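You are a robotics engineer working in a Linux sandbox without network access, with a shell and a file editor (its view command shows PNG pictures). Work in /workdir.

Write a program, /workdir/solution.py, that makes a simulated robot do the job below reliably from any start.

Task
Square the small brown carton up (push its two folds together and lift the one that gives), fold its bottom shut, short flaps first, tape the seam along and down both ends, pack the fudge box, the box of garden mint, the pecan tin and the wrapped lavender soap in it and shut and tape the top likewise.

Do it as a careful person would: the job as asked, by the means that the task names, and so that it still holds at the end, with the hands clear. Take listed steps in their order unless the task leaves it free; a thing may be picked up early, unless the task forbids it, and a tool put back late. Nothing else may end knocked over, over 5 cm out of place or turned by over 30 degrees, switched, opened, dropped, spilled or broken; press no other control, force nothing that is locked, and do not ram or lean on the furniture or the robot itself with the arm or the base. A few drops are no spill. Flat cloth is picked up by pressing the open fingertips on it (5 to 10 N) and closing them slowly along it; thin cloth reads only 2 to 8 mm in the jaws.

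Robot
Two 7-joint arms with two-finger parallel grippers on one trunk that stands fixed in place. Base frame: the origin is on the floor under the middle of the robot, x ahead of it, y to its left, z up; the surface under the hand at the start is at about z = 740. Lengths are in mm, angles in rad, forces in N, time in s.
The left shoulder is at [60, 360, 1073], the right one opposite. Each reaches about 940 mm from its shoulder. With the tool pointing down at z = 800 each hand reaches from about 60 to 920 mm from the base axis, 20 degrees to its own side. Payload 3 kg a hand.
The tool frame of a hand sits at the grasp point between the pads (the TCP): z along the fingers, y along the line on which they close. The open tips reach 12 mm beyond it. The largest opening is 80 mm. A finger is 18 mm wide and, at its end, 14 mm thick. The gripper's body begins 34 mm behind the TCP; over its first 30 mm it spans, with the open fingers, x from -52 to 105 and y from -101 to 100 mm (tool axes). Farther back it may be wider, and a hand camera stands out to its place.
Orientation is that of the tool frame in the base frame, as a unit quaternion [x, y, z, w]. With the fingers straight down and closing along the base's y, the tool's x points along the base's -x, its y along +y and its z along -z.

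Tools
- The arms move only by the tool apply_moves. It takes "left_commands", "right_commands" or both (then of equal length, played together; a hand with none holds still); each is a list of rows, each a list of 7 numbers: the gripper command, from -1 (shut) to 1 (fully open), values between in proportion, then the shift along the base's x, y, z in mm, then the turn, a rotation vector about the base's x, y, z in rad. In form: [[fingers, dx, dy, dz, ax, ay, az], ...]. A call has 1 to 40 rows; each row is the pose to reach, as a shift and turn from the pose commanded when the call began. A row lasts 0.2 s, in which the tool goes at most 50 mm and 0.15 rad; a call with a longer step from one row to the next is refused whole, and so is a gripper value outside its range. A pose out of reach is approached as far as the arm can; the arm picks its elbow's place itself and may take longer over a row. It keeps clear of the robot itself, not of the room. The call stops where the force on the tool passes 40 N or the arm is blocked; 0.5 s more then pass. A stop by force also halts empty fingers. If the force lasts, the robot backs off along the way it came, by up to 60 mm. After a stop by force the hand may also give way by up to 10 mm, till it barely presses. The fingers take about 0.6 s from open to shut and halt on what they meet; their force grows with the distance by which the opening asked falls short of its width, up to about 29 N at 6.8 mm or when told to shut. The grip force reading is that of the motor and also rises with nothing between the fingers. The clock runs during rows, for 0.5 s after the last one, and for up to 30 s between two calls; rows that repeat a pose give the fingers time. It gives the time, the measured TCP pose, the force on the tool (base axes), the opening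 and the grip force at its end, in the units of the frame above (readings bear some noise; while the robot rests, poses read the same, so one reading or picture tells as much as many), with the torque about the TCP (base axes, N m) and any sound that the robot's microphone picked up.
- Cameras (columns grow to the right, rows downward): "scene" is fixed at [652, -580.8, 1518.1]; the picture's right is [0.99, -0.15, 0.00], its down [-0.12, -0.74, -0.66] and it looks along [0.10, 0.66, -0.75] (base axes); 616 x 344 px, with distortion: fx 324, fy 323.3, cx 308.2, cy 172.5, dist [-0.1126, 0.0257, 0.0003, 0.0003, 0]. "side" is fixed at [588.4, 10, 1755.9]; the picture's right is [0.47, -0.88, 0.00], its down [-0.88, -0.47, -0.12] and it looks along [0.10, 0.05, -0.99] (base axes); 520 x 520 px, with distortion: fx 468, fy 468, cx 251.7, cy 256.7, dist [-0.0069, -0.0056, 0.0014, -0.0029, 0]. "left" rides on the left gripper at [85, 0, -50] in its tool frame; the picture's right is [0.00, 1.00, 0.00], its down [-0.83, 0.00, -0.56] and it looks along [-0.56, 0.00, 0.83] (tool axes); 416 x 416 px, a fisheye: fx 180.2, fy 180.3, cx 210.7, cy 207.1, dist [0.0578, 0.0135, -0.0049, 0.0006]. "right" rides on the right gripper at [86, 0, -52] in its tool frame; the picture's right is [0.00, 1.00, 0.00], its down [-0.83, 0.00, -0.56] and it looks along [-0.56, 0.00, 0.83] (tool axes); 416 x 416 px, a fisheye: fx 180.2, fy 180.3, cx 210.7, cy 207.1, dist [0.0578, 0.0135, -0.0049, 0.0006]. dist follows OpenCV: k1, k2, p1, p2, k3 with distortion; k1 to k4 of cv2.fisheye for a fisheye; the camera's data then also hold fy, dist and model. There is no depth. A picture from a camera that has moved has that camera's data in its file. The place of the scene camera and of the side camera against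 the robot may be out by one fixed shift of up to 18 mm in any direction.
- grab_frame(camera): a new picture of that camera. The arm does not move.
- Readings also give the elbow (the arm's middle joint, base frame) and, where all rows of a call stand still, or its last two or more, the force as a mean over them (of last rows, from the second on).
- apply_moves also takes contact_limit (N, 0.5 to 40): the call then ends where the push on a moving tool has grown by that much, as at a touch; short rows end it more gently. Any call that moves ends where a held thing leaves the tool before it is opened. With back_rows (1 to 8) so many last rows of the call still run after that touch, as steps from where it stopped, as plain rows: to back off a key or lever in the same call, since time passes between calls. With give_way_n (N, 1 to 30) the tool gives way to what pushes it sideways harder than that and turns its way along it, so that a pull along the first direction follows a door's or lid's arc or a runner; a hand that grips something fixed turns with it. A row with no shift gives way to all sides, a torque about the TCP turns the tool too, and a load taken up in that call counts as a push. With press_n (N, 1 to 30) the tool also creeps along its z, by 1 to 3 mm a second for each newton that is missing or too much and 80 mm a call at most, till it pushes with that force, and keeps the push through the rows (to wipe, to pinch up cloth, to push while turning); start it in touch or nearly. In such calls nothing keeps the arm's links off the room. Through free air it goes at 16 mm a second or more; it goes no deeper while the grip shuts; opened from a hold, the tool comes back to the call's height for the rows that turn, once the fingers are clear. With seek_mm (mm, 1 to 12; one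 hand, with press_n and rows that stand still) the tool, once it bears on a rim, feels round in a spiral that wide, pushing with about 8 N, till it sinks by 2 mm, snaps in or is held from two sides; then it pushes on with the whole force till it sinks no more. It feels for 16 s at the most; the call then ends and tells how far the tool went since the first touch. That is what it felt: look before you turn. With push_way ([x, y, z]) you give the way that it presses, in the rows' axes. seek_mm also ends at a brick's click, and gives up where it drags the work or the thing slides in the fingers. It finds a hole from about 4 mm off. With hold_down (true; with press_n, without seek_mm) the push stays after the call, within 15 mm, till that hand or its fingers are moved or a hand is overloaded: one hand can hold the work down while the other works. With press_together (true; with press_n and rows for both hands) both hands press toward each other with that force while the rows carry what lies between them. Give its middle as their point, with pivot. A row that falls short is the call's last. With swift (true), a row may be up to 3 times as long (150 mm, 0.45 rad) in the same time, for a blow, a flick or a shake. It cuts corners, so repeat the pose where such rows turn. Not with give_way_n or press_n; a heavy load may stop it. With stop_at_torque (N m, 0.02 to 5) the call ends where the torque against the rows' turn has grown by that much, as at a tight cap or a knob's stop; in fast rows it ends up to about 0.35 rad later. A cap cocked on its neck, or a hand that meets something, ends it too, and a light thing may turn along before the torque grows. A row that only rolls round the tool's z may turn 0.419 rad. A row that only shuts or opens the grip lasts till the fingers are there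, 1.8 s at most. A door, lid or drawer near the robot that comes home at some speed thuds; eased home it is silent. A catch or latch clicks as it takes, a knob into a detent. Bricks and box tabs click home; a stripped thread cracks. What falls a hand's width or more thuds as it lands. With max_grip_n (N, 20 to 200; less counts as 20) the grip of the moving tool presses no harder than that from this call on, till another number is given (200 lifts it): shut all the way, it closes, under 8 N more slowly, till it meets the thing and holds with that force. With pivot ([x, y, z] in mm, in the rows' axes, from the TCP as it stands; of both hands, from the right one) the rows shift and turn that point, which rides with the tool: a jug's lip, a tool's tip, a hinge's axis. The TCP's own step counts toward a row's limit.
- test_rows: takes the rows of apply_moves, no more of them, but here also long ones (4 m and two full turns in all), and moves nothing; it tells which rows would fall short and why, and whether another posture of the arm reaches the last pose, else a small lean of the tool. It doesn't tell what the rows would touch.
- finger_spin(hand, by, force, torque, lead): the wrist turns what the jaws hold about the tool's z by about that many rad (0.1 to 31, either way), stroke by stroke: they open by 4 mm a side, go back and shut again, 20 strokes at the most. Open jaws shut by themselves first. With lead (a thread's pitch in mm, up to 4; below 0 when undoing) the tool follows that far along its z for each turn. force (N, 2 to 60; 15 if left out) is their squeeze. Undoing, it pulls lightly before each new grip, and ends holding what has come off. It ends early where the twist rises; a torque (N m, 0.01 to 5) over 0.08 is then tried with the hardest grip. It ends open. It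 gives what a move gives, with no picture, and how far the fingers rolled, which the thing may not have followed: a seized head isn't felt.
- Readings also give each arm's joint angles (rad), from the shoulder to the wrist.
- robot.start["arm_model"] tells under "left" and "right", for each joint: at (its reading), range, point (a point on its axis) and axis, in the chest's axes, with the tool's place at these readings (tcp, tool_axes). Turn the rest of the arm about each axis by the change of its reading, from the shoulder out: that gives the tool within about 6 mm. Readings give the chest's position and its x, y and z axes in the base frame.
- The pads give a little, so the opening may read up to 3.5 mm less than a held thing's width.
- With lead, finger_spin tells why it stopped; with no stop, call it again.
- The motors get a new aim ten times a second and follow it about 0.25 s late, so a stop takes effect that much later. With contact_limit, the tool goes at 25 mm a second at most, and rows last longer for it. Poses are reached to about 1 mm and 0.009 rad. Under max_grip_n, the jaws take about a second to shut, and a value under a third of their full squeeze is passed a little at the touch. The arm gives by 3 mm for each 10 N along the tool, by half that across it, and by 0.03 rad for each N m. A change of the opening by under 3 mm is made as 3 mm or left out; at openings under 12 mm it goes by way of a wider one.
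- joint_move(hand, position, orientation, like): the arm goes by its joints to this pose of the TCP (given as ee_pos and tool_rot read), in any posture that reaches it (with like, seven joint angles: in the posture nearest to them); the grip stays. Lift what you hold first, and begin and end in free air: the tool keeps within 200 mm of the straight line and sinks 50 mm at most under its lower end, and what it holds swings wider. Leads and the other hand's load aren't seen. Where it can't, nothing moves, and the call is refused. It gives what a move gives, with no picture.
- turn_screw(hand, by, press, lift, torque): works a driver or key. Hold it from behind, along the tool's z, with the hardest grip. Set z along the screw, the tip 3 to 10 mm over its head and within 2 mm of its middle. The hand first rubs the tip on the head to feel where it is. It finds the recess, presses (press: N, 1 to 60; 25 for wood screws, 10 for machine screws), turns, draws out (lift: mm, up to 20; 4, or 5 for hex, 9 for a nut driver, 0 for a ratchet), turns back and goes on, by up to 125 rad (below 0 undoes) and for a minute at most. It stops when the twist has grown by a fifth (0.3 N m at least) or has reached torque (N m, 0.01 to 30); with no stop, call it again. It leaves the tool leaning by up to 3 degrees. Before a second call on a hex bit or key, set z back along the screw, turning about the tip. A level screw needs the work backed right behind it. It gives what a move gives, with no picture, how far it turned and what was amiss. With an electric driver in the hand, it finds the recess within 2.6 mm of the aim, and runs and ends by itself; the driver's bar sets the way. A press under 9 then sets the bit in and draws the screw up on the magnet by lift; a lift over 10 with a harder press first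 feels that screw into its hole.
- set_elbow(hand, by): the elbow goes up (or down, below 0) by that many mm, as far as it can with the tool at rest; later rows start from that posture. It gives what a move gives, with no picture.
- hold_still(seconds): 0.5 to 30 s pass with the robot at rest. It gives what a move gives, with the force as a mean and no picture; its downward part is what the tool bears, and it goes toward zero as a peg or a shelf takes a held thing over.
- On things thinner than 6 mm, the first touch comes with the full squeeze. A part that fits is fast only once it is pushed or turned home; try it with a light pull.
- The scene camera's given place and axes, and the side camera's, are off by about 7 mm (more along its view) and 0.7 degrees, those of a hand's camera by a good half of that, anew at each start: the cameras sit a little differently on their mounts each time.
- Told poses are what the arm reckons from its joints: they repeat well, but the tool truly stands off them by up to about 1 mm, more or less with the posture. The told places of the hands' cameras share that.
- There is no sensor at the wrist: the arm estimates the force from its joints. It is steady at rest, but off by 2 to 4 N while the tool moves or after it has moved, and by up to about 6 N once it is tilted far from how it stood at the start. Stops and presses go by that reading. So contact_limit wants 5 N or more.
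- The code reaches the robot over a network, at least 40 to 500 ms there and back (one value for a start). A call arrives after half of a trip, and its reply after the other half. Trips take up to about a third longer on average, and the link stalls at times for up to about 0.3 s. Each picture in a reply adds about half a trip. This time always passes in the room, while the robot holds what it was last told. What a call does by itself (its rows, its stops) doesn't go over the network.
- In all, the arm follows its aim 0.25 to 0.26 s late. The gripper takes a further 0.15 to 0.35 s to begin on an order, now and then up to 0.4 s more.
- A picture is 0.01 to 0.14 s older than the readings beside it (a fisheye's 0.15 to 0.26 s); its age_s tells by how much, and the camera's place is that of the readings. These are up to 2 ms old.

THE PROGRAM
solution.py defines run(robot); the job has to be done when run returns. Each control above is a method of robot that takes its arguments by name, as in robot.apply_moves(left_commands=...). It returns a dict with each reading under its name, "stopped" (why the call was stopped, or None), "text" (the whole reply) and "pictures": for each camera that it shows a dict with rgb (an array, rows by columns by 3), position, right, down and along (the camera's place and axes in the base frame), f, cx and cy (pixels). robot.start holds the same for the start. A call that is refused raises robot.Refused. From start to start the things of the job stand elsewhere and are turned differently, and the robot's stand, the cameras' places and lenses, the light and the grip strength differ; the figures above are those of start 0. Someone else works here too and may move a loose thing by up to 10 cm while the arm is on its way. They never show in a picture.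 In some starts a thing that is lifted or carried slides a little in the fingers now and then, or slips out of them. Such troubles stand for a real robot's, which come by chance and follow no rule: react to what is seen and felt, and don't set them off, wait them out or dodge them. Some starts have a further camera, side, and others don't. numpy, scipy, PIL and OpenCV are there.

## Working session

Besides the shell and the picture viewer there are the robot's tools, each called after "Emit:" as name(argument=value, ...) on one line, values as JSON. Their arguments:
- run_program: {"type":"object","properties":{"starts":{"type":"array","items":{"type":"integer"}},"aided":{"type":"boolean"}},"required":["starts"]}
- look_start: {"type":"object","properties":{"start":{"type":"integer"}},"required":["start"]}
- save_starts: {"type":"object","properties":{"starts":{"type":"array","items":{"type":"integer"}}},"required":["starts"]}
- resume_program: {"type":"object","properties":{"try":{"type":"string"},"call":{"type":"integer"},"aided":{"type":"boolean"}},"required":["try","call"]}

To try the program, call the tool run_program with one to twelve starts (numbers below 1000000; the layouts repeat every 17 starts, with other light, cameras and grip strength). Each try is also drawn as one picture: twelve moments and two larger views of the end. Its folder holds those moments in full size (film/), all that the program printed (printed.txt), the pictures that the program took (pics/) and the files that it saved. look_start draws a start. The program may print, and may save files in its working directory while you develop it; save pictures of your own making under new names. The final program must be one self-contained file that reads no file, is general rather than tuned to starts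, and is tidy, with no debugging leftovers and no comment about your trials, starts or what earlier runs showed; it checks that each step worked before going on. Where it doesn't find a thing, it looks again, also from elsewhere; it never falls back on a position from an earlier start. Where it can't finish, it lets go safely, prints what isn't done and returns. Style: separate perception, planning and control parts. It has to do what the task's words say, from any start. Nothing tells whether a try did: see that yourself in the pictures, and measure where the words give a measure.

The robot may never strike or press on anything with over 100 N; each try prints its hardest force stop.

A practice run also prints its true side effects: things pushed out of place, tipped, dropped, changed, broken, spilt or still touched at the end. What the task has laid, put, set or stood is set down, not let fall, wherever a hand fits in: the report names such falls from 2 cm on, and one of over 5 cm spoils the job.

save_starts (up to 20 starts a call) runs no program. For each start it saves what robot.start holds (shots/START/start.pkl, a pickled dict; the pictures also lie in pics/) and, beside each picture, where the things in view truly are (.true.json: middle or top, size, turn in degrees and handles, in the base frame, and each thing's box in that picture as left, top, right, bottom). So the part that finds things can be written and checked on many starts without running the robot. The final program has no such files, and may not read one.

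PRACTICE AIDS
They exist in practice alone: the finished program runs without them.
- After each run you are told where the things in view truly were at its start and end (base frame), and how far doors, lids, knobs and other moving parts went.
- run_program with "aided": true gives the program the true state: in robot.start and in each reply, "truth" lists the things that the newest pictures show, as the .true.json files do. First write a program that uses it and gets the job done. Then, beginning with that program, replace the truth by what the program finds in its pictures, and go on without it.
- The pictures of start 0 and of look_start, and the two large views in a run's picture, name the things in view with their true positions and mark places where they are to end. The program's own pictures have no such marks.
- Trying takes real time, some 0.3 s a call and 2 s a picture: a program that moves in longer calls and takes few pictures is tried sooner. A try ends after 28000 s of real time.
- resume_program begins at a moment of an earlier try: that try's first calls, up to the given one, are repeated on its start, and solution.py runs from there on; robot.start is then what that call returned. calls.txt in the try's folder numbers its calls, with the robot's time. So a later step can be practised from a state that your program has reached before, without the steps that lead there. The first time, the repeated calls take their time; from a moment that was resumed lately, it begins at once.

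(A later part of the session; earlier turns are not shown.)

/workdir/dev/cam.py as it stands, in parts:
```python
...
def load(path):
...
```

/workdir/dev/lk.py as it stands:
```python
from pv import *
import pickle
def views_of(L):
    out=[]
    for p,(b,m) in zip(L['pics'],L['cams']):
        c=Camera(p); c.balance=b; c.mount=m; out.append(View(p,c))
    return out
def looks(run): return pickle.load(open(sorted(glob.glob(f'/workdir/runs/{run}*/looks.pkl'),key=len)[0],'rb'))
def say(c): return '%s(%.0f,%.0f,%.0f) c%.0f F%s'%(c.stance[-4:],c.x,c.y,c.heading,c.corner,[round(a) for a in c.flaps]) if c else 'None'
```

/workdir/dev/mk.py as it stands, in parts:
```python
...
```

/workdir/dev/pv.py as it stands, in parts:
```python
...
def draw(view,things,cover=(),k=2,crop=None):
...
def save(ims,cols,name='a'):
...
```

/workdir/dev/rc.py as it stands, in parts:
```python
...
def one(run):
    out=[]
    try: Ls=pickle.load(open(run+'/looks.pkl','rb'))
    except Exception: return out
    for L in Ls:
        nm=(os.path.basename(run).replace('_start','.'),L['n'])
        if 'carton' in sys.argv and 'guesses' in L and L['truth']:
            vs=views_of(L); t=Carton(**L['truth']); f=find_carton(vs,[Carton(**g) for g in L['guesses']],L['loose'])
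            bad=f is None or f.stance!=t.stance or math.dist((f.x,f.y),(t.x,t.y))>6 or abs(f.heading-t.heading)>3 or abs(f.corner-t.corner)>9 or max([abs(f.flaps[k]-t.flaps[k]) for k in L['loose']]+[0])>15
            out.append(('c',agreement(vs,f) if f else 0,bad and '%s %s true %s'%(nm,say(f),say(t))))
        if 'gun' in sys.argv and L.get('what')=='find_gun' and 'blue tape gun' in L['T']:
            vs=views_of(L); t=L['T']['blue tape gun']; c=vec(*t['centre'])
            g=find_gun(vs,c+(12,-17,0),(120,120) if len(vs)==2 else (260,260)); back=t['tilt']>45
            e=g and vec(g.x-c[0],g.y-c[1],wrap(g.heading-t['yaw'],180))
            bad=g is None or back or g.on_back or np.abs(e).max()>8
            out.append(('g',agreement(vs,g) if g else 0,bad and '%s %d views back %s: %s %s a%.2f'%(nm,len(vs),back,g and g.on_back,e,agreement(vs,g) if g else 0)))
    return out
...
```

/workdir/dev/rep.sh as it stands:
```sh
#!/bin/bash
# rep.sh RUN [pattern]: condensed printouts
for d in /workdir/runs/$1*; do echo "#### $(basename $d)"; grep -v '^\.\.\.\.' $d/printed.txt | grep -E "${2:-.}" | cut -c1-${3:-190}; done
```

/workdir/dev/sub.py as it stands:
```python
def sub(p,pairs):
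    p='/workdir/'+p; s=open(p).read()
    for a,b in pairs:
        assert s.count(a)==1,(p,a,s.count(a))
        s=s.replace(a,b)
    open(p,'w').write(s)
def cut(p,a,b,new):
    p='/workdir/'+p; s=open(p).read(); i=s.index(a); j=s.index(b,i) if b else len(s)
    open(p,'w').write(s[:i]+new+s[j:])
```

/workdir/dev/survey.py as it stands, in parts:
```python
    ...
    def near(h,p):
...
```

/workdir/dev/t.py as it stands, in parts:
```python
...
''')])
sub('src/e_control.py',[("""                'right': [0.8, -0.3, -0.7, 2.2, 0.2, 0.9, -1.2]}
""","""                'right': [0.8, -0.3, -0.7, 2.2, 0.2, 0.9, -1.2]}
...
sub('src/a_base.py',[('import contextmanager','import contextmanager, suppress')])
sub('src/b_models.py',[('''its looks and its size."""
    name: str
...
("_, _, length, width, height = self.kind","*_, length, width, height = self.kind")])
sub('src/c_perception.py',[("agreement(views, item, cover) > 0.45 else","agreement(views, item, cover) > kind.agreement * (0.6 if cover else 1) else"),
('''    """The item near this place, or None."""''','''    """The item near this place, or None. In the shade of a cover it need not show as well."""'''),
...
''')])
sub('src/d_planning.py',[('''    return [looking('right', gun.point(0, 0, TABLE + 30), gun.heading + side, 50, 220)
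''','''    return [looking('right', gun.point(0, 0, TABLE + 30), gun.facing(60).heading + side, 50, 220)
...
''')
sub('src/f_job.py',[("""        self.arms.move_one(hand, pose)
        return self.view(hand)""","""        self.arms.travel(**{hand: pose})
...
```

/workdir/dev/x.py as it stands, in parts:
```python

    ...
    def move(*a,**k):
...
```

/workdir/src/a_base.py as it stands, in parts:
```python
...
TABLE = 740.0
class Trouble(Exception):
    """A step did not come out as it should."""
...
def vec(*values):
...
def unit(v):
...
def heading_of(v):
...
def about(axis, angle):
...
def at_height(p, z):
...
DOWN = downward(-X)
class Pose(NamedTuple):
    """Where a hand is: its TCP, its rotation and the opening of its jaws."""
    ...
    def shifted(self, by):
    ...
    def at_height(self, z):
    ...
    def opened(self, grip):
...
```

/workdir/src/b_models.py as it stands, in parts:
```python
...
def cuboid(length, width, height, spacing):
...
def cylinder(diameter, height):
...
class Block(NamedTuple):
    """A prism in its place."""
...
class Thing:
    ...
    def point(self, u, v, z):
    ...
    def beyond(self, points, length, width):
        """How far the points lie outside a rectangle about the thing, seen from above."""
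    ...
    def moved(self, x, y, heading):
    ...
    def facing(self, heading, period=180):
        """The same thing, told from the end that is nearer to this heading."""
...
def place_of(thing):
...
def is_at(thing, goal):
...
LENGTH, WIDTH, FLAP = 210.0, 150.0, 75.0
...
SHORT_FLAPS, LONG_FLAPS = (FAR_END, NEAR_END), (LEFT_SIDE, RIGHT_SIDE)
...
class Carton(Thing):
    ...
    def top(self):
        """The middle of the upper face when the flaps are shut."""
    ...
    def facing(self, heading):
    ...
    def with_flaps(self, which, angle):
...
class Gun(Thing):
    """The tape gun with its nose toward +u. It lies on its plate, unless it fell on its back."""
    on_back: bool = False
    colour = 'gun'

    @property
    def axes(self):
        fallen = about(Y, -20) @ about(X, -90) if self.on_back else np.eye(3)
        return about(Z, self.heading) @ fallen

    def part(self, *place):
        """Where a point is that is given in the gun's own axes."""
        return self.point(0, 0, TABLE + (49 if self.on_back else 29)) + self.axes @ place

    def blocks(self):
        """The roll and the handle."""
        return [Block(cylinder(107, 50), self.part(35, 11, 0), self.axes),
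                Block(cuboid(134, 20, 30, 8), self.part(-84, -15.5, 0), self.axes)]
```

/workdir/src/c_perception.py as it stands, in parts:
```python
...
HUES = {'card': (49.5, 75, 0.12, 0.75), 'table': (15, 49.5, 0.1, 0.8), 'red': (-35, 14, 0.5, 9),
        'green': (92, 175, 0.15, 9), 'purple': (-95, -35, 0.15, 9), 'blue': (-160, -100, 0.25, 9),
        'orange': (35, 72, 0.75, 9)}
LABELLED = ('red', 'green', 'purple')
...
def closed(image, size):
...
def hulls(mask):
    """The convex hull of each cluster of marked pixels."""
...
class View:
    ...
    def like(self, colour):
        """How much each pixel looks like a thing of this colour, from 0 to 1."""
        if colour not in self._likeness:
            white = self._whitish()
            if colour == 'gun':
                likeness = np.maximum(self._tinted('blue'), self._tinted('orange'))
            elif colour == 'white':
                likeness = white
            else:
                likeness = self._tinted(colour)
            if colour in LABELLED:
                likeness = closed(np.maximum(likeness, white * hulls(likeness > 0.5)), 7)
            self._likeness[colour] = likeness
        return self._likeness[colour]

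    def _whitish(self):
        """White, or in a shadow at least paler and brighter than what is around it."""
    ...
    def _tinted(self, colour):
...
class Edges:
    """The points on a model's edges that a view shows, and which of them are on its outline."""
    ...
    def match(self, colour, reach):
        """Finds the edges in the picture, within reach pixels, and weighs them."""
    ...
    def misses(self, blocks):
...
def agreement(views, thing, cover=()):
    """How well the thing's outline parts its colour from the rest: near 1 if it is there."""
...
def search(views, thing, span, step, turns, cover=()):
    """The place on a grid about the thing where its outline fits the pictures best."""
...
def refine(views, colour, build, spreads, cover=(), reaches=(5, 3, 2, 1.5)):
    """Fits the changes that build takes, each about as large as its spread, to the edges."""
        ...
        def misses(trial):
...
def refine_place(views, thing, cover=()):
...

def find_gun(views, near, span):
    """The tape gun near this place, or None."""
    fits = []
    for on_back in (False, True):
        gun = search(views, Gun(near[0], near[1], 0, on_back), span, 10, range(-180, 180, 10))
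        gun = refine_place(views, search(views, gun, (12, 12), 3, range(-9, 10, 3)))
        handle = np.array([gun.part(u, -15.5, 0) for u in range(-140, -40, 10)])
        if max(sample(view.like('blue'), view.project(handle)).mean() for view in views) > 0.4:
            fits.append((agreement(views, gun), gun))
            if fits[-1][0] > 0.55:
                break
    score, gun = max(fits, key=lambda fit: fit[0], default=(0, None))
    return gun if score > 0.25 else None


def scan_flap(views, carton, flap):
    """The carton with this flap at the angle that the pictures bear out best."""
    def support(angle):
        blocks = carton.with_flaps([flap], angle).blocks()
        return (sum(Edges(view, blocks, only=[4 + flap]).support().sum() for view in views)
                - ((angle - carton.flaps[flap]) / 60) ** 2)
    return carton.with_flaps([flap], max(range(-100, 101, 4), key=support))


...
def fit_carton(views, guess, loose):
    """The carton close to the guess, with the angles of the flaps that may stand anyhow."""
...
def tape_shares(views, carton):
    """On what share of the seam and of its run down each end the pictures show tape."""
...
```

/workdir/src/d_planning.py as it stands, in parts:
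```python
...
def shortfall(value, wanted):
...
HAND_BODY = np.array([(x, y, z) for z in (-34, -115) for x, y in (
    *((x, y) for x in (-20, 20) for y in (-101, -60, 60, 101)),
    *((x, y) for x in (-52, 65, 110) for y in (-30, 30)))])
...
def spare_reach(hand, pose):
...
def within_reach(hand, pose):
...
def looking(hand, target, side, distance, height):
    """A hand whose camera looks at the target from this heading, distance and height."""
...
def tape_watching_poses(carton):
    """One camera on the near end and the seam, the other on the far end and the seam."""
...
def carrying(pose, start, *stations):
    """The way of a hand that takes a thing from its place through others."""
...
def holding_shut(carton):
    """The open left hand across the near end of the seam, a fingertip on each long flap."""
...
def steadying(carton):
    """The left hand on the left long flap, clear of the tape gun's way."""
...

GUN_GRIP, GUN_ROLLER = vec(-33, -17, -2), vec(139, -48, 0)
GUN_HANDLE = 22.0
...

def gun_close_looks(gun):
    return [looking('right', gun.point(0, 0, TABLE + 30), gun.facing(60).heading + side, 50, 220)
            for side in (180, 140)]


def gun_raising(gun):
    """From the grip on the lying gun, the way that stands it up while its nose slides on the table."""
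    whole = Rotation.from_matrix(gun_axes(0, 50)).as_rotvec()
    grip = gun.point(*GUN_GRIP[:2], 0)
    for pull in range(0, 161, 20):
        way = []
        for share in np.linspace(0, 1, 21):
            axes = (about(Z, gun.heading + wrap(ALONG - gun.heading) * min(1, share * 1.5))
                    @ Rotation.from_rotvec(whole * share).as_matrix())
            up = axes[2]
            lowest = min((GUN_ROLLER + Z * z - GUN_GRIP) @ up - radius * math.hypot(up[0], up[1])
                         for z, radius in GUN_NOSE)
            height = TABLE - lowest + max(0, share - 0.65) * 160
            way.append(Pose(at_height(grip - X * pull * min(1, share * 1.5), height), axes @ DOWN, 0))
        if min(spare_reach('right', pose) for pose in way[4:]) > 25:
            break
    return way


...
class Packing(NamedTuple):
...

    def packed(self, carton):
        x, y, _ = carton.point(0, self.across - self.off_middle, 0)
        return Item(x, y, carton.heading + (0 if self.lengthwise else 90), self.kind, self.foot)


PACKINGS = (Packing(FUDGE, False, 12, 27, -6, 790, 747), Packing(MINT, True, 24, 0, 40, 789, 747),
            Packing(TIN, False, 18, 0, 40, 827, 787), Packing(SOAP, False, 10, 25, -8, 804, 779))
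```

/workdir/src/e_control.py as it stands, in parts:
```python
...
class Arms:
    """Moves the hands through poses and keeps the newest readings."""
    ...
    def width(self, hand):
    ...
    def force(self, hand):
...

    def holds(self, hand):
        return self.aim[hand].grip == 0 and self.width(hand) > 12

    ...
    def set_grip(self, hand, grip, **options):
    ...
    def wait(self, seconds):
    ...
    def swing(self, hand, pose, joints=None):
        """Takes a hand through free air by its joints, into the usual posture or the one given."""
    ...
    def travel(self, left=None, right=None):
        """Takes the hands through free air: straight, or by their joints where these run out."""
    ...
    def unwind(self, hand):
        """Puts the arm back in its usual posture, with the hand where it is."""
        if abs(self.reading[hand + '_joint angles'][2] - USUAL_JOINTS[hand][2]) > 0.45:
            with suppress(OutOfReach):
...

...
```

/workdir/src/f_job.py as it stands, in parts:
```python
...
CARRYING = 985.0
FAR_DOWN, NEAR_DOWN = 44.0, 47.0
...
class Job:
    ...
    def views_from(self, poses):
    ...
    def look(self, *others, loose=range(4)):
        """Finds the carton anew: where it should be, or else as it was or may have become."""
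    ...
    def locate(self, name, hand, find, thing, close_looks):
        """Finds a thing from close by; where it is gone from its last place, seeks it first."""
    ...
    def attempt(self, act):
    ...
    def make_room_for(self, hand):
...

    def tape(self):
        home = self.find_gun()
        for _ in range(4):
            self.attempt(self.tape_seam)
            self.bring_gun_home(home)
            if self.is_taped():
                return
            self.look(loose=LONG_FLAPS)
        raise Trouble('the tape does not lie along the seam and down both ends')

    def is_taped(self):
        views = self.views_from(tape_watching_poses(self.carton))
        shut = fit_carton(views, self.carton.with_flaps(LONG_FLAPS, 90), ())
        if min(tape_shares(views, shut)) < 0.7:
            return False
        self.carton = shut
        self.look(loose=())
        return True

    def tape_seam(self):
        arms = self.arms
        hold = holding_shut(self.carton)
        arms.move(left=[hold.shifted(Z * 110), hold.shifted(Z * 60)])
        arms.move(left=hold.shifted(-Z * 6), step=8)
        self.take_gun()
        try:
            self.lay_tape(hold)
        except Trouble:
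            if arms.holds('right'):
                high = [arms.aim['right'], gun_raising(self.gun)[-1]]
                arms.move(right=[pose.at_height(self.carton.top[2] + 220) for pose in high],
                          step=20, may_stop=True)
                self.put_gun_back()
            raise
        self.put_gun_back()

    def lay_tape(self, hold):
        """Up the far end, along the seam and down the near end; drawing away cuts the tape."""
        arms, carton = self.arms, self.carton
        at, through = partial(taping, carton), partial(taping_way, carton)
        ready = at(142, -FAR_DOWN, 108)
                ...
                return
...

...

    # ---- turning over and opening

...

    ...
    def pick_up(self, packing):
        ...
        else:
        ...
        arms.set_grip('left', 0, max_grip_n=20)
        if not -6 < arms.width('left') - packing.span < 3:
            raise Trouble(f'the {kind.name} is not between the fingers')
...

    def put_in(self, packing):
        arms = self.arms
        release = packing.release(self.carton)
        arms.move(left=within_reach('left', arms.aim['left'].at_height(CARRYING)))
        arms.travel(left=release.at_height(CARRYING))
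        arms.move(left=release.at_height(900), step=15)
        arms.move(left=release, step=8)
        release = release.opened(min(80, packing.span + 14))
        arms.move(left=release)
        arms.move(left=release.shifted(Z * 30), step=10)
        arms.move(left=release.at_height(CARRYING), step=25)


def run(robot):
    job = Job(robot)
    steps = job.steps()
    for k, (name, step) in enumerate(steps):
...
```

```bash
cd /workdir/dev; cat > e26.py <<'E'
from lk import *
ims=[]
for a in sys.argv[1:]:
    run,n=a.split(':')
    for L in looks(run):
        if L['n']==int(n) and L.get('what')=='find_gun':
            vs=views_of(L); t=L['T']['blue tape gun']; g=Gun(*t['centre'][:2],heading_of(vec(*t['centre'])-t['handles'][0])-10*(t['tilt']<45),t['tilt']>45); print(a,g,[agreement([v],g) for v in vs],[v.eye for v in vs])
            for v in vs[:2]:
                ims+=[draw(v,[g],k=1)]
            ims+=[np.dstack([(vs[-1].like(c)*255).astype(np.uint8) for c in ('orange','orange','blue')])]
save(ims,3)
E
python e26.py 078_start0:84 079_start10:321 079_start13:78
```

```text
078_start0:84 Gun(x=783.0, y=-437.0, heading=-2.724995042110745, on_back=False) [np.float32(0.56981725), np.float32(0.5243832)] [array([ 729.6, -438.3,  996. ]), array([ 744.2, -404.3,  996.4])]
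079_start10:321 Gun(x=685.0, y=-483.0, heading=-0.3401069215576644, on_back=False) [np.float32(0.0), np.float32(0.0)] [array([ 638.4, -485.8,  986.9]), array([ 651.6, -454.8,  987. ])]
079_start13:78 Gun(x=732.0, y=-529.0, heading=4.036243467926479, on_back=False) [np.float32(0.56747544), np.float32(0.43147555)] [array([ 685.6, -534.5,  988.2]), array([ 694.8, -499.6,  987.7])]
```

View /workdir/v/a.png

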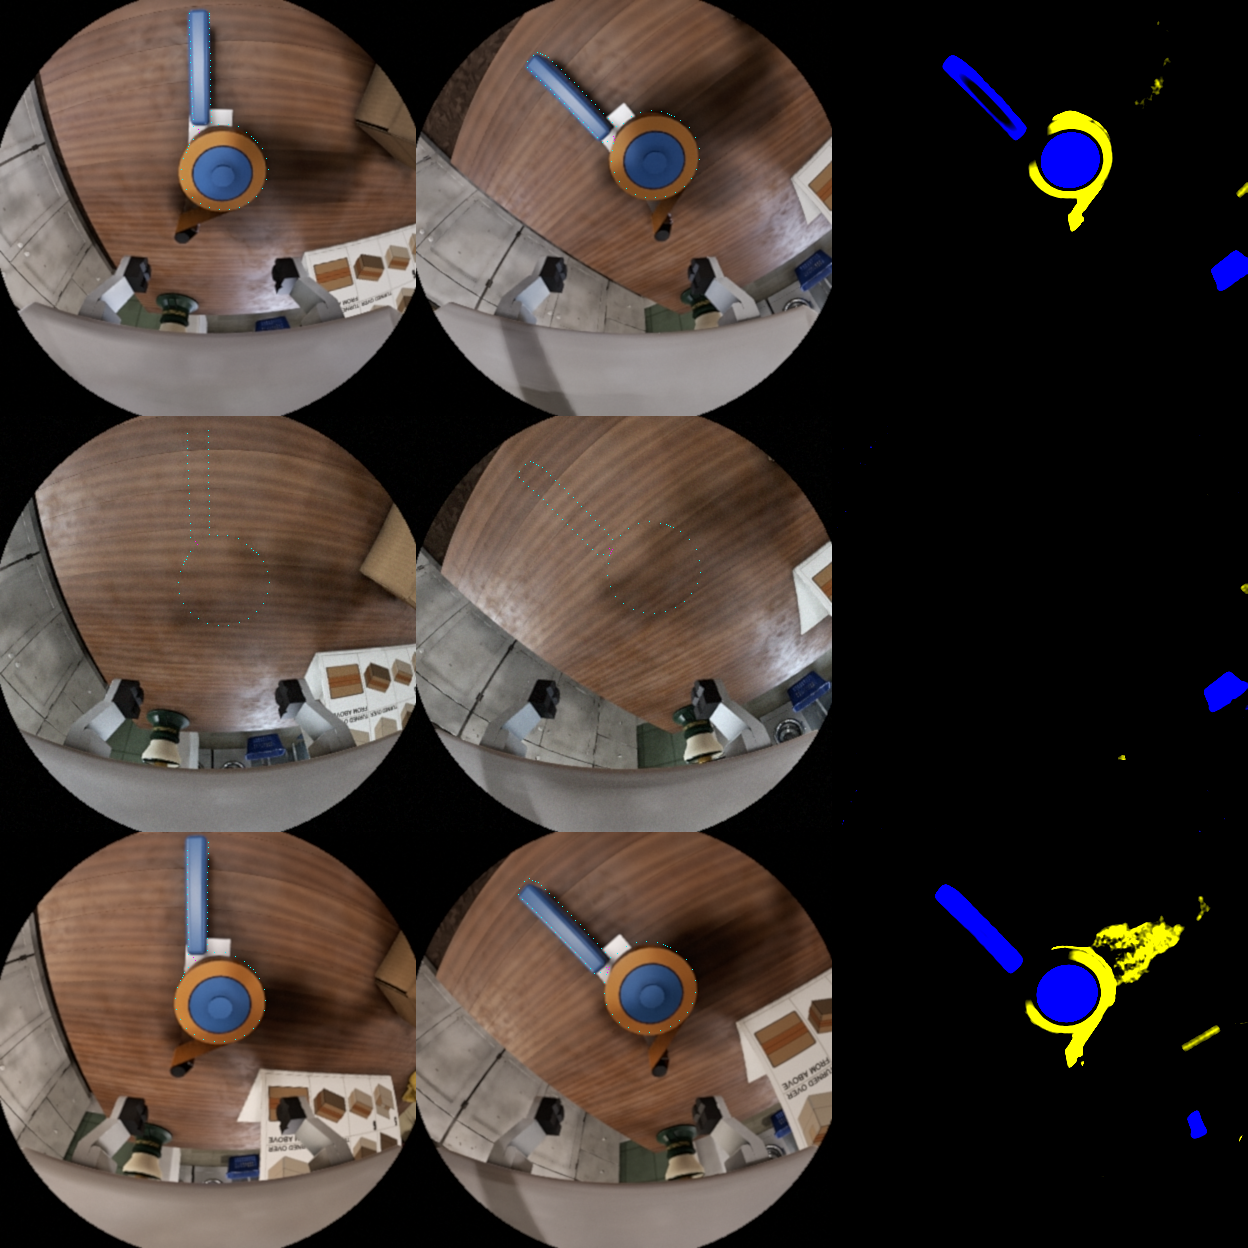

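```bash
cd /workdir/dev; python - <<'E'
from sub import *
sub('src/b_models.py',[('''    on_back: bool = False
    colour = 'gun'
''','''    on_back: bool = False

    @property
    def colour(self):
        return 'blue or orange' if self.on_back else 'blue'
'''),('''        """The roll and the handle."""
        return [Block(cylinder(107, 50), self.part(35, 11, 0), self.axes),
                Block(cuboid(134, 20, 30, 8), self.part(-84, -15.5, 0), self.axes)]
''','''        """The handle, and the roll or, where it faces up, the roll's blue core."""
        roll, z = (cylinder(107, 50), 0) if self.on_back else (cylinder(HUB, 2), 24)
        return [Block(roll, self.part(HU, HV, z), self.axes),
                Block(cuboid(HL, 20, 30, 8), self.part(AU, AV, 0), self.axes)]
HUB,HU,HV,HL,AU,AV=75,35,11,134,-84,-15.5
''')])
sub('src/c_perception.py',[("'blue': (-160, -100, 0.25, 9)","'blue': (-160, -100, 0.18, 9)"),
('''            white = self._whitish()
            if colour == 'gun':
                likeness = np.maximum(self._tinted('blue'), self._tinted('orange'))
            elif colour == 'white':
                likeness = white
            else:
                likeness = self._tinted(colour)
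            if colour in LABELLED:
                likeness = closed(np.maximum(likeness, white * hulls(likeness > 0.5)), 7)
''','''            if colour == 'white':
                likeness = self._whitish()
            else:
                likeness = np.max([self._tinted(each) for each in colour.split(' or ')], 0)
            if colour in LABELLED:
                label = self._whitish() * hulls(likeness > 0.5)
                likeness = closed(np.maximum(likeness, label), 7)
''')])
E
cat > e27.py <<'E'
from lk import *
import os
D=[]
for run in sorted(glob.glob('/workdir/runs/07[89]*')+glob.glob('/workdir/runs/082*')):
    Ls=[L for L in pickle.load(open(run+'/looks.pkl','rb')) if L.get('what')=='find_gun' and len(L['pics'])==2 and L['n']>20]
    if Ls: D.append((views_of(Ls[0]),Ls[0]['T']['blue tape gun']))
# fit the model's parts with the true pose held
class M:
    def __init__(s,g,c): s.g=g; s.c=c
    def blocks(s):
        g,c=s.g,s.c
        return [Block(cylinder(HUB,2),g.part(HU+c[0],HV+c[1],24),g.axes),Block(cuboid(HL,20,30,8),g.part(AU+c[2],AV+c[3],0),g.axes)]
for HUB,HL in ((72,134),(75,134),(78,134),(75,130),(75,138)):
    out=[]
    for vs,t in D:
        g=Gun(*t['centre'][:2],t['yaw']); m=refine(vs,'blue',partial(M,g),vec(9,9,9,9)); 
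        es=[Edges(v,m.blocks()) for v in vs]; [e.match('blue',2) for e in es]
        out.append([*m.c,np.abs(np.concatenate([e.misses(m.blocks()) for e in es])).mean()*10])
    print(HUB,HL,np.median(out,0).round(2),np.std(out,0).round(2))
E
python e27.py
```

```text
72 134 [ 1.7 -1.1 -3.4 -2.2  7. ] [1.8 1.4 2.  1.8 1.2]
75 134 [ 2.5 -2.1 -3.4 -2.2  5.7] [1.7 1.7 2.  1.8 0.9]
78 134 [ 3.7 -2.1 -3.4 -2.2  8.1] [1.6 1.7 2.  1.8 1.2]
75 130 [ 2.5 -2.1 -1.9 -2.   5.9] [1.7 1.7 1.8 1.8 0.9]
75 138 [ 2.5 -2.1 -4.6 -2.2  5.2] [1.7 1.7 3.6 1.8 0.8]
```

```bash
cd /workdir/dev; python - <<'E'
from sub import *
sub('src/b_models.py',[('cylinder(HUB, 2)','cylinder(75, 2)'),('HU, HV, z','37.5, 9, z'),('cuboid(HL, 20','cuboid(134, 20'),('AU, AV, 0','-87, -17.5, 0'),('HUB,HU,HV,HL,AU,AV=75,35,11,134,-84,-15.5\n','')])
cut('src/c_perception.py','def find_gun(','def scan_flap','''def find_gun(views, near, span):
    """The tape gun near this place, or None."""
    for on_back, wanted in ((False, 0.7), (True, 0.42)):
        gun = search(views, Gun(near[0], near[1], 0, on_back), span, 10, range(-180, 180, 10))
        gun = refine_place(views, search(views, gun, (12, 12), 3, range(-9, 10, 3)))
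        if agreement(views, gun) > wanted:
            return gun
    return None


''')
E
export OMP_NUM_THREADS=1 OPENBLAS_NUM_THREADS=1; sed -i "s/np.abs(e).max()>8/np.abs(e).max()>(4.5 if len(vs)==2 else 10)/" rc.py; time python rc.py 72 gun
```

```text
g 191 a percentiles [ 0. 47. 75. 91.]
   ('079.10', 321) 2 views back False: None None a0.00
   ('079.10', 323) 1 views back False: None None a0.00
   ('082.10', 360) 2 views back True: True [-1.8 -0.5 -1.2] a0.89
   ('082.10', 365) 2 views back True: True [ 2.7 -2.4 -0.3] a0.55
   ('082.10', 367) 1 views back True: True [ 2.5  0.4 -0.1] a0.60
   ('082.10', 369) 1 views back True: True [ 3.9 -1.9 -0.9] a0.70
   ('082.10', 371) 1 views back True: True [ 2.9 -0.3 -0.5] a0.59
   ('082.16', 129) 2 views back True: True [ 1.6 -0.2 -0.8] a0.52
   ('082.16', 134) 2 views back True: True [-1.7 -1.  -0.6] a0.62
   ('082.16', 136) 1 views back True: True [-1.  -0.9 -1. ] a0.55
   ('082.16', 138) 1 views back True: True [-0.2 -1.2 -0.5] a0.46
   ('082.16', 143) 2 views back True: True [-1.3 -1.3 -0.6] a0.65
   ('082.16', 145) 1 views back True: True [-1.6 -0.7 -0.8] a0.57
   ('082.16', 147) 1 views back True: True [-0.6 -0.8 -0.6] a0.47
   ('082.16', 149) 1 views back True: True [  9.  -26.4  -0.8] a0.54
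   ('082.8', 117) 2 views back True: True [-0.7  0.4 -1.1] a0.67
   ('082.8', 122) 2 views back True: True [ 1.2 -2.1 -0.2] a0.47
   ('082.8', 124) 1 views back True: True [ 3.2 -3.1  0.2] a0.53
   ('082.8', 126) 1 views back True: True [ 5.4 -2.7 -0.1] a0.59
   ('082.8', 128) 1 views back True: True [ 2.6 -2.6  0.1] a0.52
real	0m49.028s
user	1m26.784s
sys	0m7.449s
```

```bash
cd /workdir/dev; cat > e28.py <<'E'
from lk import *
from multiprocessing import Pool
def one(run):
    out=[]
    for L in pickle.load(open(run+'/looks.pkl','rb')):
        if L.get('what')=='find_gun' and 'blue tape gun' in L['T']:
            vs=views_of(L); t=L['T']['blue tape gun']; c=vec(*t['centre'])+(12,-17,0); r=[t['tilt']>45,len(vs)]
            for ob in (False,True):
                gun = search(vs, Gun(c[0], c[1], 0, ob), (120,120) if len(vs)==2 else (260,260), 10, range(-180, 180, 10))
                gun = refine_place(vs, search(vs, gun, (12, 12), 3, range(-9, 10, 3))); r.append(agreement(vs,gun))
            out.append(r)
    return out
cv2.setNumThreads(1)
R=np.array([x for o in Pool(2).map(one,sorted(glob.glob('/workdir/runs/079*')+glob.glob('/workdir/runs/082*')),1) for x in o],float)
for b in (0,1):
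    for n in (1,2):
        r=R[(R[:,0]==b)&(R[:,1]==n)]; print('back',b,'views',n,len(r),'plate',(np.percentile(r[:,2],[0,5,20,50,100])*100).round(),'back',(np.percentile(r[:,3],[0,5,20,50,100])*100).round())
E
python e28.py
```

```text
back 0 views 1 18 plate [ 0. 77. 91. 95. 97.] back [16. 33. 39. 45. 67.]
back 0 views 2 76 plate [ 0. 84. 87. 91. 95.] back [ 0. 23. 27. 28. 33.]
back 1 views 1 11 plate [20. 22. 24. 26. 34.] back [46. 46. 52. 55. 70.]
back 1 views 2 7 plate [18. 19. 19. 23. 52.] back [47. 48. 53. 62. 89.]
```

```bash
cd /workdir/dev; python - <<'E'
from sub import *
sub('src/c_perception.py',[('((False, 0.7), (True, 0.42))','((False, 0.62), (True, 0.4))')])
cut('src/d_planning.py','def gun_close_looks','def gun_raising','''def gun_close_looks(carton, gun):
    target = gun.part(0, 0, 0)
    height = 220 if carton.beyond(target, LENGTH, WIDTH) > 150 else 300
    return [looking('right', target, gun.facing(60).heading + side, 50, height)
            for side in (180, 140)]


def gun_toppling(gun):
    """Shut fingers push at the roll of a gun that is on its back, so that it lies on its plate."""
    R = about(Z, np.clip(gun.facing(60, 360).heading, -95, 210)) @ DOWN
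    return [Pose(gun.point(30, across, TABLE + 95), R, 0) for across in (65, -40)]


def gun_sliding(carton, gun, home):
    """A grip on the handle and the way that slides the gun home, turning it clear of the carton."""
    def cost(pose):
        room = carton.beyond(pose.p + HAND_BODY @ pose.R.T, LENGTH, WIDTH).min()
        return shortfall(room, 20) + shortfall(spare_reach('right', pose), 15)
    gun = gun.facing(20, 360)
    R = about(Z, gun.heading + 180 * (gun.heading < -80)) @ DOWN
    grip = min((Pose(gun.part(u, *GUN_GRIP[1:]), R, 0) for u in (-45, -90, -135)), key=cost)
    outward = (place_of(gun) + place_of(home))[:2] / 2 - place_of(carton)[:2]
    x, y = place_of(carton)[:2] + unit(outward) * max(310, np.linalg.norm(outward))
    return [grip, *carrying(grip, gun, gun.moved(x, y, gun.heading), home.moved(x, y, home.heading),
                            home)]


''')
sub('src/d_planning.py',[('vec(-33, -17, -2), vec(139, -48, 0)','vec(-32, -17.5, -2), vec(143, -48.5, 0)'),
('''    def packed(self, carton):''','''    def way_in(self, carton):
        """Down past the rim nearer to the middle, and only then out toward the wall."""
        release = self.release(carton)
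        inner = release.shifted(-carton.v * 10 * np.sign(self.across - self.off_middle))
        past_rim = carton.top[2] + self.kind.height - 4
        return [inner.at_height(900), inner.at_height(past_rim), release.at_height(past_rim - 8),
                release]

    def packed(self, carton):'''),
('-8, 804, 779','-8, 800, 779')])
sub('src/e_control.py',[('''    def holds(self, hand):''','''    def joints(self, hand):
        return list(self.reading[hand + '_joint angles'])

    def holds(self, hand):'''),("self.reading[hand + '_joint angles'][2]","self.joints(hand)[2]")])
cut('src/f_job.py','    def tape(self):','    # ---- turning over','''    def tape(self):
        home = self.find_gun()
        for _ in range(4):
            self.attempt(self.tape_seam)
            self.bring_gun_home(home)
            if self.is_taped():
                return
            self.look(self.carton.with_flaps(LONG_FLAPS, 90), loose=LONG_FLAPS)
            self.make_room_for('left')
        raise Trouble('the tape does not lie along the seam and down both ends')

    def is_taped(self):
        views = self.views_from(tape_watching_poses(self.carton))
        shut = fit_carton(views, self.carton.with_flaps(LONG_FLAPS, 90), ())
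        if min(tape_shares(views, shut)) < 0.7:
            return False
        self.carton = shut
        self.look(loose=())
        return True

    def tape_seam(self):
        arms = self.arms
        hold = holding_shut(self.carton)
        arms.move(left=[hold.shifted(Z * 110), hold.shifted(Z * 60)])
        self.hold_down(hold)
        way = gun_raising(self.find_gun())
        self.grip_gun(way[0])
        arms.move(right=way)
        posture, high = arms.joints('right'), self.carton.top[2] + 260
        try:
            self.lay_tape(hold)
            arms.move(right=way[-1])
        except Trouble:
            if not arms.holds('right'):
                raise
            arms.move(right=arms.aim['right'].at_height(high), step=20, may_stop=True)
            arms.swing('right', way[-1].at_height(high), posture)
        arms.move(right=way[::-1])
        self.let_gun_go()

    def hold_down(self, pose):
        """Presses the left hand on the carton, firmly enough to keep it from sliding."""
        free = self.arms.force('left')[2]
        for depth in (6, 9, 12):
            self.arms.move(left=pose.shifted(-Z * depth), step=6)
            if self.arms.force('left')[2] - free > 12:
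                return

    def lay_tape(self, hold):
        """Up the far end, along the seam and down the near end; drawing away cuts the tape."""
        arms, carton = self.arms, self.carton
        at, through = partial(taping, carton), partial(taping_way, carton)
        ready = at(142, -FAR_DOWN, 108)
        arms.move(right=[ready.shifted(-carton.v * 130), ready, at(128, -FAR_DOWN, 108)])
        far = self.press_tape_on(lambda along: at(along, -FAR_DOWN, 108), range(108, 95, -3), 14)
        arms.move(right=through((far, -FAR_DOWN, 108), (far - 1, -8, 108), (far - 2, 0, 85),
                                (98, 4, 55), (80, 6, 55)), step=5)
        steady = steadying(carton)
        arms.move(left=[hold.shifted(Z * 30 - carton.u * 20),
                        steady.shifted(Z * 50 + carton.v * 60 - carton.u * 70), steady.shifted(Z * 15)])
        self.hold_down(steady)
        arms.move(right=[at(0, 7, 55), at(-95, 7, 55)], step=6)
        arms.move(right=through((-95, 7, 55), (-108, 8, 55), (-121, 7, 30), (-123, -12, -20)), step=8)
        near = self.press_tape_on(lambda along: at(along, -12, -20), range(-117, -104, 3), 4.5)
        arms.move(right=at(near, -NEAR_DOWN, -20), step=3)
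        arms.move(right=through((near, -NEAR_DOWN, -20), (-135, -NEAR_DOWN, -10),
                                (-160, -NEAR_DOWN, 25), (-220, -40, 45)), step=12)
        arms.move(steady.shifted(Z * 110 + carton.v * 60),
                  [at(-155, 30, 65), at(-90, 30, 65).shifted(-carton.v * 160)])

    def press_tape_on(self, pose_at, places, push):
        """Brings the roller up to a wall till the tape is heard to take or the push is felt."""
        free = self.arms.force('right')
        for place in places:
            self.arms.move(right=[pose_at(place)] * 2, step=3)
            if 'rip' in self.arms.heard or abs((self.arms.force('right') - free) @ self.carton.u) > push:
                break
        return place

    def find_gun(self):
        self.gun = self.locate('tape gun', 'right', find_gun, self.gun,
                               partial(gun_close_looks, self.carton))
        return self.gun

    def come_down_on(self, pose):
        """Takes the right hand over the pose and down to it, feeling its way at the end."""
        arms = self.arms
        arms.travel(right=within_reach('right', pose.at_height(arms.aim['right'].p[2])))
        arms.move(right=pose.shifted(Z * 55))
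        arms.move(right=pose, contact_limit=10)

    def grip_gun(self, grip):
        self.come_down_on(grip.opened(44))
        self.arms.set_grip('right', 0, max_grip_n=200)
        if abs(self.arms.width('right') - GUN_HANDLE) > 4:
            raise Trouble("the gun's handle is not between the fingers")

    def let_gun_go(self):
        pose = self.arms.aim['right'].opened(44)
        self.arms.move(right=pose)
        self.arms.move(right=[pose.shifted(Z * 120),
                              within_reach('right', pose.opened(80).at_height(1040))])

    def bring_gun_home(self, home):
        """If the gun has come to lie elsewhere or on its back, gets it back to its place."""
        def topple():
            start, end = gun_toppling(self.gun)
            self.come_down_on(start)
            self.arms.move(right=end, step=10)
            self.let_gun_go()

        def slide():
            way = gun_sliding(self.carton, self.gun, home)
            self.grip_gun(way[0])
            self.arms.move(right=way)
            self.gun = home
            self.let_gun_go()
        self.make_room_for('right')
        for _ in range(6):
            gun = self.find_gun()
            if is_at(gun, home) and not gun.on_back:
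                return
            self.attempt(topple if gun.on_back else slide)
        raise Trouble('the tape gun does not get back to its place')

''')
cut('src/f_job.py','    def put_in(self, packing):','\n\ndef run(robot)','''    def put_in(self, packing):
        arms = self.arms
        way = packing.way_in(self.carton)
        arms.move(left=within_reach('left', arms.aim['left'].at_height(CARRYING)))
        arms.travel(left=way[0].at_height(CARRYING))
        arms.move(left=way[0], step=15)
        arms.move(left=way, step=8)
        release = way[-1].opened(min(80, packing.span + 14))
        arms.move(left=release)
        arms.move(left=release.shifted(Z * 30), step=10)
        arms.move(left=release.at_height(CARRYING), step=25)
''')
sub('src/f_job.py',[("if not -6 < arms.width('left') - packing.span < 3:","if abs(arms.width('left') - packing.span) > 5:")])
E
cd /workdir; grep -n "put_gun_back\|take_gun" src/*.py; python dev/mk.py extra=dev/x.py
```

```text
(no output)
```

```bash
cd /workdir; cat > dev/x_drop.py <<'E'

_play=Arms._play; _press=Job.press_tape_on; D={'rows':0,'contact':False,'done':False}
def press(self,*a): D['contact']=True; return _press(self,*a)
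Job.press_tape_on=press
def play(self,rows,options):
    if 'N' not in D: D['N']=DROP or 13+int(abs(self.robot.start['pictures']['scene']['rgb'].astype(int).sum()))%62; print('DROP planned at row',D['N'])
    if len(rows)==2 and self.holds('right'): D['contact']=False
    if D['done'] or D['contact'] or 'right' not in rows or not self.holds('right'): return _play(self,rows,options)
    n=len(rows['right']); k=D['N']-D['rows']; D['rows']+=n
    if k>n: return _play(self,rows,options)
    D['done']=True; fr=sys._getframe(1)
    while fr and type(fr.f_locals.get('self')).__name__!='Job': fr=fr.f_back
    r={h:x[:k]+[x[min(k,len(x))-1]]*3 for h,x in rows.items()}; r['right'][k-1:]=[p.opened(40) for p in r['right'][k-1:]]
    _play(self,r,options); self.wait(1.5); t={t['name']:t for t in self.reading.get('truth') or []}.get('blue tape gun')
    print('DROP in',fr.f_code.co_name,'row',k,'of',n,'at',self.aim['right'].p,'->',t and (t['centre'],t['yaw'],t['tilt'],t['handles']))
    return Trouble('dropped')
Arms._play=play
E
(echo "DROP=30"; cat dev/x_drop.py dev/x.py) > dev/x2.py; python dev/mk.py from=082_start8:75 last=4 extra=dev/x2.py
```

```text
(no output)
```

Emit:
resume_program(try="082_start8", call=75, aided=true)

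```text
start 8: the program ran to its end; ended at 337 s after 95 calls; force stops 0; side effects: none; picture: runs/083_start8/film.png
truly, at the start (base frame, mm): small brown carton middle [624.0, -102.0, 742.0], turned -88.0 degrees; fudge box middle [643.0, 136.0, 760.0], turned 53.0 degrees; small brown carton inside top [579.0, -103.0, 818.0], turned -88.0 degrees; box of garden mint middle [564.0, 197.0, 764.0], turned 53.0 degrees; pecan tin middle [702.0, 213.0, 763.0], turned 53.0 degrees; wrapped lavender soap middle [626.0, 271.0, 757.0], turned 53.0 degrees; small brown carton front bottom flap middle [535.0, -104.0, 742.0], turned to 0.0 degrees (shut 90.0, open 0.0); small brown carton left bottom flap middle [538.0, -74.0, 748.0], turned to 0.0 degrees (shut 90.0, open 0.0); small brown carton back bottom flap middle [539.0, -254.0, 751.0], turned to 0.0 degrees (shut 90.0, open 0.0); wooden gift tray middle [631.0, 202.0, 745.0], turned 53.0 degrees; small brown carton left wall middle [623.0, -71.0, 748.0], turned to 2.0 degrees (shut 90.0, open 0.0); small brown carton back wall middle [628.0, -251.0, 751.0], turned to 178.0 degrees (shut 90.0, open 0.0); small brown carton right bottom flap middle [543.0, -284.0, 744.0], turned to -0.0 degrees (shut 90.0, open 0.0); small brown carton right wall middle [628.0, -282.0, 744.0], turned to 2.0 degrees (shut 90.0, open 0.0); small brown carton left top flap middle [708.0, -69.0, 748.0], turned to 0.0 degrees (shut 90.0, open 0.0); small brown carton front top flap middle [712.0, -99.0, 742.0], turned to 0.0 degrees (shut 90.0, open 0.0)
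truly, at the end (base frame, mm): small brown carton middle [574.0, -205.0, 866.0], turned -21.0 degrees; fudge box middle [643.0, 136.0, 760.0], turned 53.0 degrees; small brown carton inside top [602.0, -133.0, 911.0], turned -21.0 degrees; box of garden mint middle [564.0, 197.0, 764.0], turned 53.0 degrees; pecan tin middle [702.0, 213.0, 763.0], turned 53.0 degrees; wrapped lavender soap middle [626.0, 271.0, 757.0], turned 53.0 degrees; small brown carton right bottom flap middle [670.0, -157.0, 913.0], turned to 90.5 degrees (shut 90.0, open 0.0); small brown carton right wall middle [705.0, -172.0, 866.0], turned to 87.4 degrees (shut 90.0, open 0.0); blue tape gun middle [939.0, -351.0, 789.0], turned 149.0 degrees; small brown carton front bottom flap middle [585.0, -176.0, 940.0], turned to 53.2 degrees (shut 90.0, open 0.0); small brown carton back bottom flap middle [624.0, -92.0, 940.0], turned to 53.3 degrees (shut 90.0, open 0.0); small brown carton right top flap middle [704.0, -172.0, 782.0], turned to 1.0 degrees (shut 90.0, open 0.0); small brown carton left bottom flap middle [540.0, -111.0, 913.0], turned to 90.7 degrees (shut 90.0, open 0.0); small brown carton front top flap middle [575.0, -204.0, 778.0], turned to 1.3 degrees (shut 90.0, open 0.0); small brown carton back wall middle [635.0, -64.0, 866.0], turned to 92.6 degrees (shut 90.0, open 0.0); carton leaflet middle [985.0, -98.0, 873.0], turned -76.0 degrees
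truly, parts that move: small brown carton front bottom flap turns from 90 (shut) to 0 (open) degrees: 0 at the start, -1.5 to 90.2 on the way, 53.2 at the end; small brown carton left bottom flap turns from 90 (shut) to 0 (open) degrees: 0 at the start, 0 to 149.8 on the way, 90.7 at the end; small brown carton back bottom flap turns from 90 (shut) to 0 (open) degrees: 0 at the start, -1.5 to 90.3 on the way, 53.3 at the end; small brown carton left wall turns from 90 (shut) to 0 (open) degrees: 2 at the start, 2 to 135 on the way, 87.4 at the end; small brown carton back wall turns from 90 (shut) to 0 (open) degrees: 178 at the start, 45 to 178 on the way, 92.6 at the end; small brown carton right bottom flap turns from 90 (shut) to 0 (open) degrees: -0 at the start, -0 to 149.5 on the way, 90.5 at the end; small brown carton right wall turns from 90 (shut) to 0 (open) degrees: 2 at the start, 2 to 135 on the way, 87.4 at the end; small brown carton left top flap turns from 90 (shut) to 0 (open) degrees: 0 at the start, 0 to 0 on the way, 0 at the end
..................................................................................................................................................................................................................................................................................................................................................................................................................................................................................................................................................................................................................................................................................................................................................................................................................................................................................................................................................................................................................................................................................................................................................................................................................................................................................................................................................................................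.................................................................................................................................................................................................................................................................................................................................................................................................................................................................................................................................................................................................................................................................................................................................................................................................................................................................................................................................................................................................................................................................................................................................................................................................................
```

```bash
cd /workdir; dev/rep.sh 083 . 230
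```

```text
#### 083_start8
== 4 taping the bottom #0 t183
DROP planned at row 30
  gun #80 (667,-484,-3) a0.92 err [ 1.5 -2.2 -0.1] ('', [740.0, 798.0], 0)
  gun #87 (666,-484,-3) a0.93 err [ 1.4 -1.7 -0.1] ('', [740.0, 798.0], 0)
    #91 tape gun in hand [-30.9  17.8  -1.6] w22.1 
    #93 move:2074 F[ 1  1 13][ 4 -2  1] w78.5,40.5  heard: thud
DROP in move row 9 of 12 at [ 802.8 -294.4 1030.6] -> ([785.0, -273.0, 871.0], 158.0, 90, [[796.0, -277.0, 965.0]])
Starting the step anew: dropped.
    #99 locate:1446 F[0 0 1][ 3 -1  0] w79.9,79.9  right hand out of reach, approached as far as the arm can: row 7 (row 7: joint 7 at its end (1 is at the shoul
    #100 jm travel right [0.0, 0.6, -0.4, 1.6, 1.5, 1.5, 2.1] -> [ 0.5  0.5 -0.9  1.7  0.4  1.2 -0.4] 
  gun #104 None err None ([939.0, -351.0, 789.0], [676.0, 903.0], 90)
  gun #106 (941,-348,149) a0.67 err [ 1.9  2.9 -0.4] ('', [676.0, 903.0], 90)
  gun #111 (940,-352,148) a0.53 err [ 0.6 -1.2 -1.1] ('', [676.0, 903.0], 90)
    #113 come_down_on:1775 F[0 1 1][ 1 -1 -2] w79.9,0.0  right hand out of reach, approached as far as the arm can: row 4 (row 4: the arm is stretched; short by 20.0 m
Starting the step anew: a hand could not reach its place.
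  gun #121 (940,-353,148) a0.52 err [ 0.8 -1.6 -1.2] ('', [676.0, 903.0], 90)
    #123 come_down_on:1775 F[0 1 0][0 0 0] w79.9,0.0  right hand out of reach, approached as far as the arm can: row 4 (row 4: the arm is stretched; short by 20.0 m
Starting the step anew: a hand could not reach its place.
  gun #131 (940,-351,148) a0.50 err [ 1.2 -0.5 -1.4] ('', [676.0, 903.0], 90)
    #133 come_down_on:1775 F[0 2 1][1 0 0] w79.9,0.0  right hand out of reach, approached as far as the arm can: row 4 (row 4: the arm is stretched; short by 20.0 m
Starting the step anew: a hand could not reach its place.
    #136 withdraw:1494 F[0 1 1][1 0 0] w79.9,13.9  right hand out of reach, approached as far as the arm can: row 3 (row 3: joint 4 at its end (1 is at the shoul
    #137 locate:1446 F[0 1 1][ 1  0 -1] w79.9,79.9  right hand out of reach, approached as far as the arm can: row 1 (row 1: joint 4 at its end (1 is at the shoul
    #138 jm travel right [-0.0, 1.3, -0.0, 0.1, -0.0, 1.7, -2.6] -> [-0.2  0.8  0.4  1.1 -0.4  1.2 -2.4] 
  gun #142 (940,-352,148) a0.52 err [ 0.7 -1.3 -1.2] ('', [676.0, 903.0], 90)
    #144 come_down_on:1775 F[0 2 0][ 0 -1 -2] w79.9,0.0  right hand out of reach, approached as far as the arm can: row 4 (row 4: the arm is stretched; short by 20.0 m
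Starting the step anew: a hand could not reach its place.
  gun #152 (939,-353,148) a0.50 err [ 0.2 -2.1 -1.1] ('', [676.0, 903.0], 90)
    #154 come_down_on:1775 F[0 1 1][ 0 -1  0] w79.9,0.0  right hand out of reach, approached as far as the arm can: row 4 (row 4: the arm is stretched; short by 19.0 m
Starting the step anew: a hand could not reach its place.
  gun #162 (940,-352,148) a0.50 err [ 1.  -0.9 -1.2] ('', [676.0, 903.0], 90)
    #164 come_down_on:1775 F[1 1 1][0 0 0] w79.9,0.0  right hand out of reach, approached as far as the arm can: row 4 (row 4: the arm is stretched; short by 20.0 m
Starting the step anew: a hand could not reach its place.
FAILED the tape gun does not get back to its place
```

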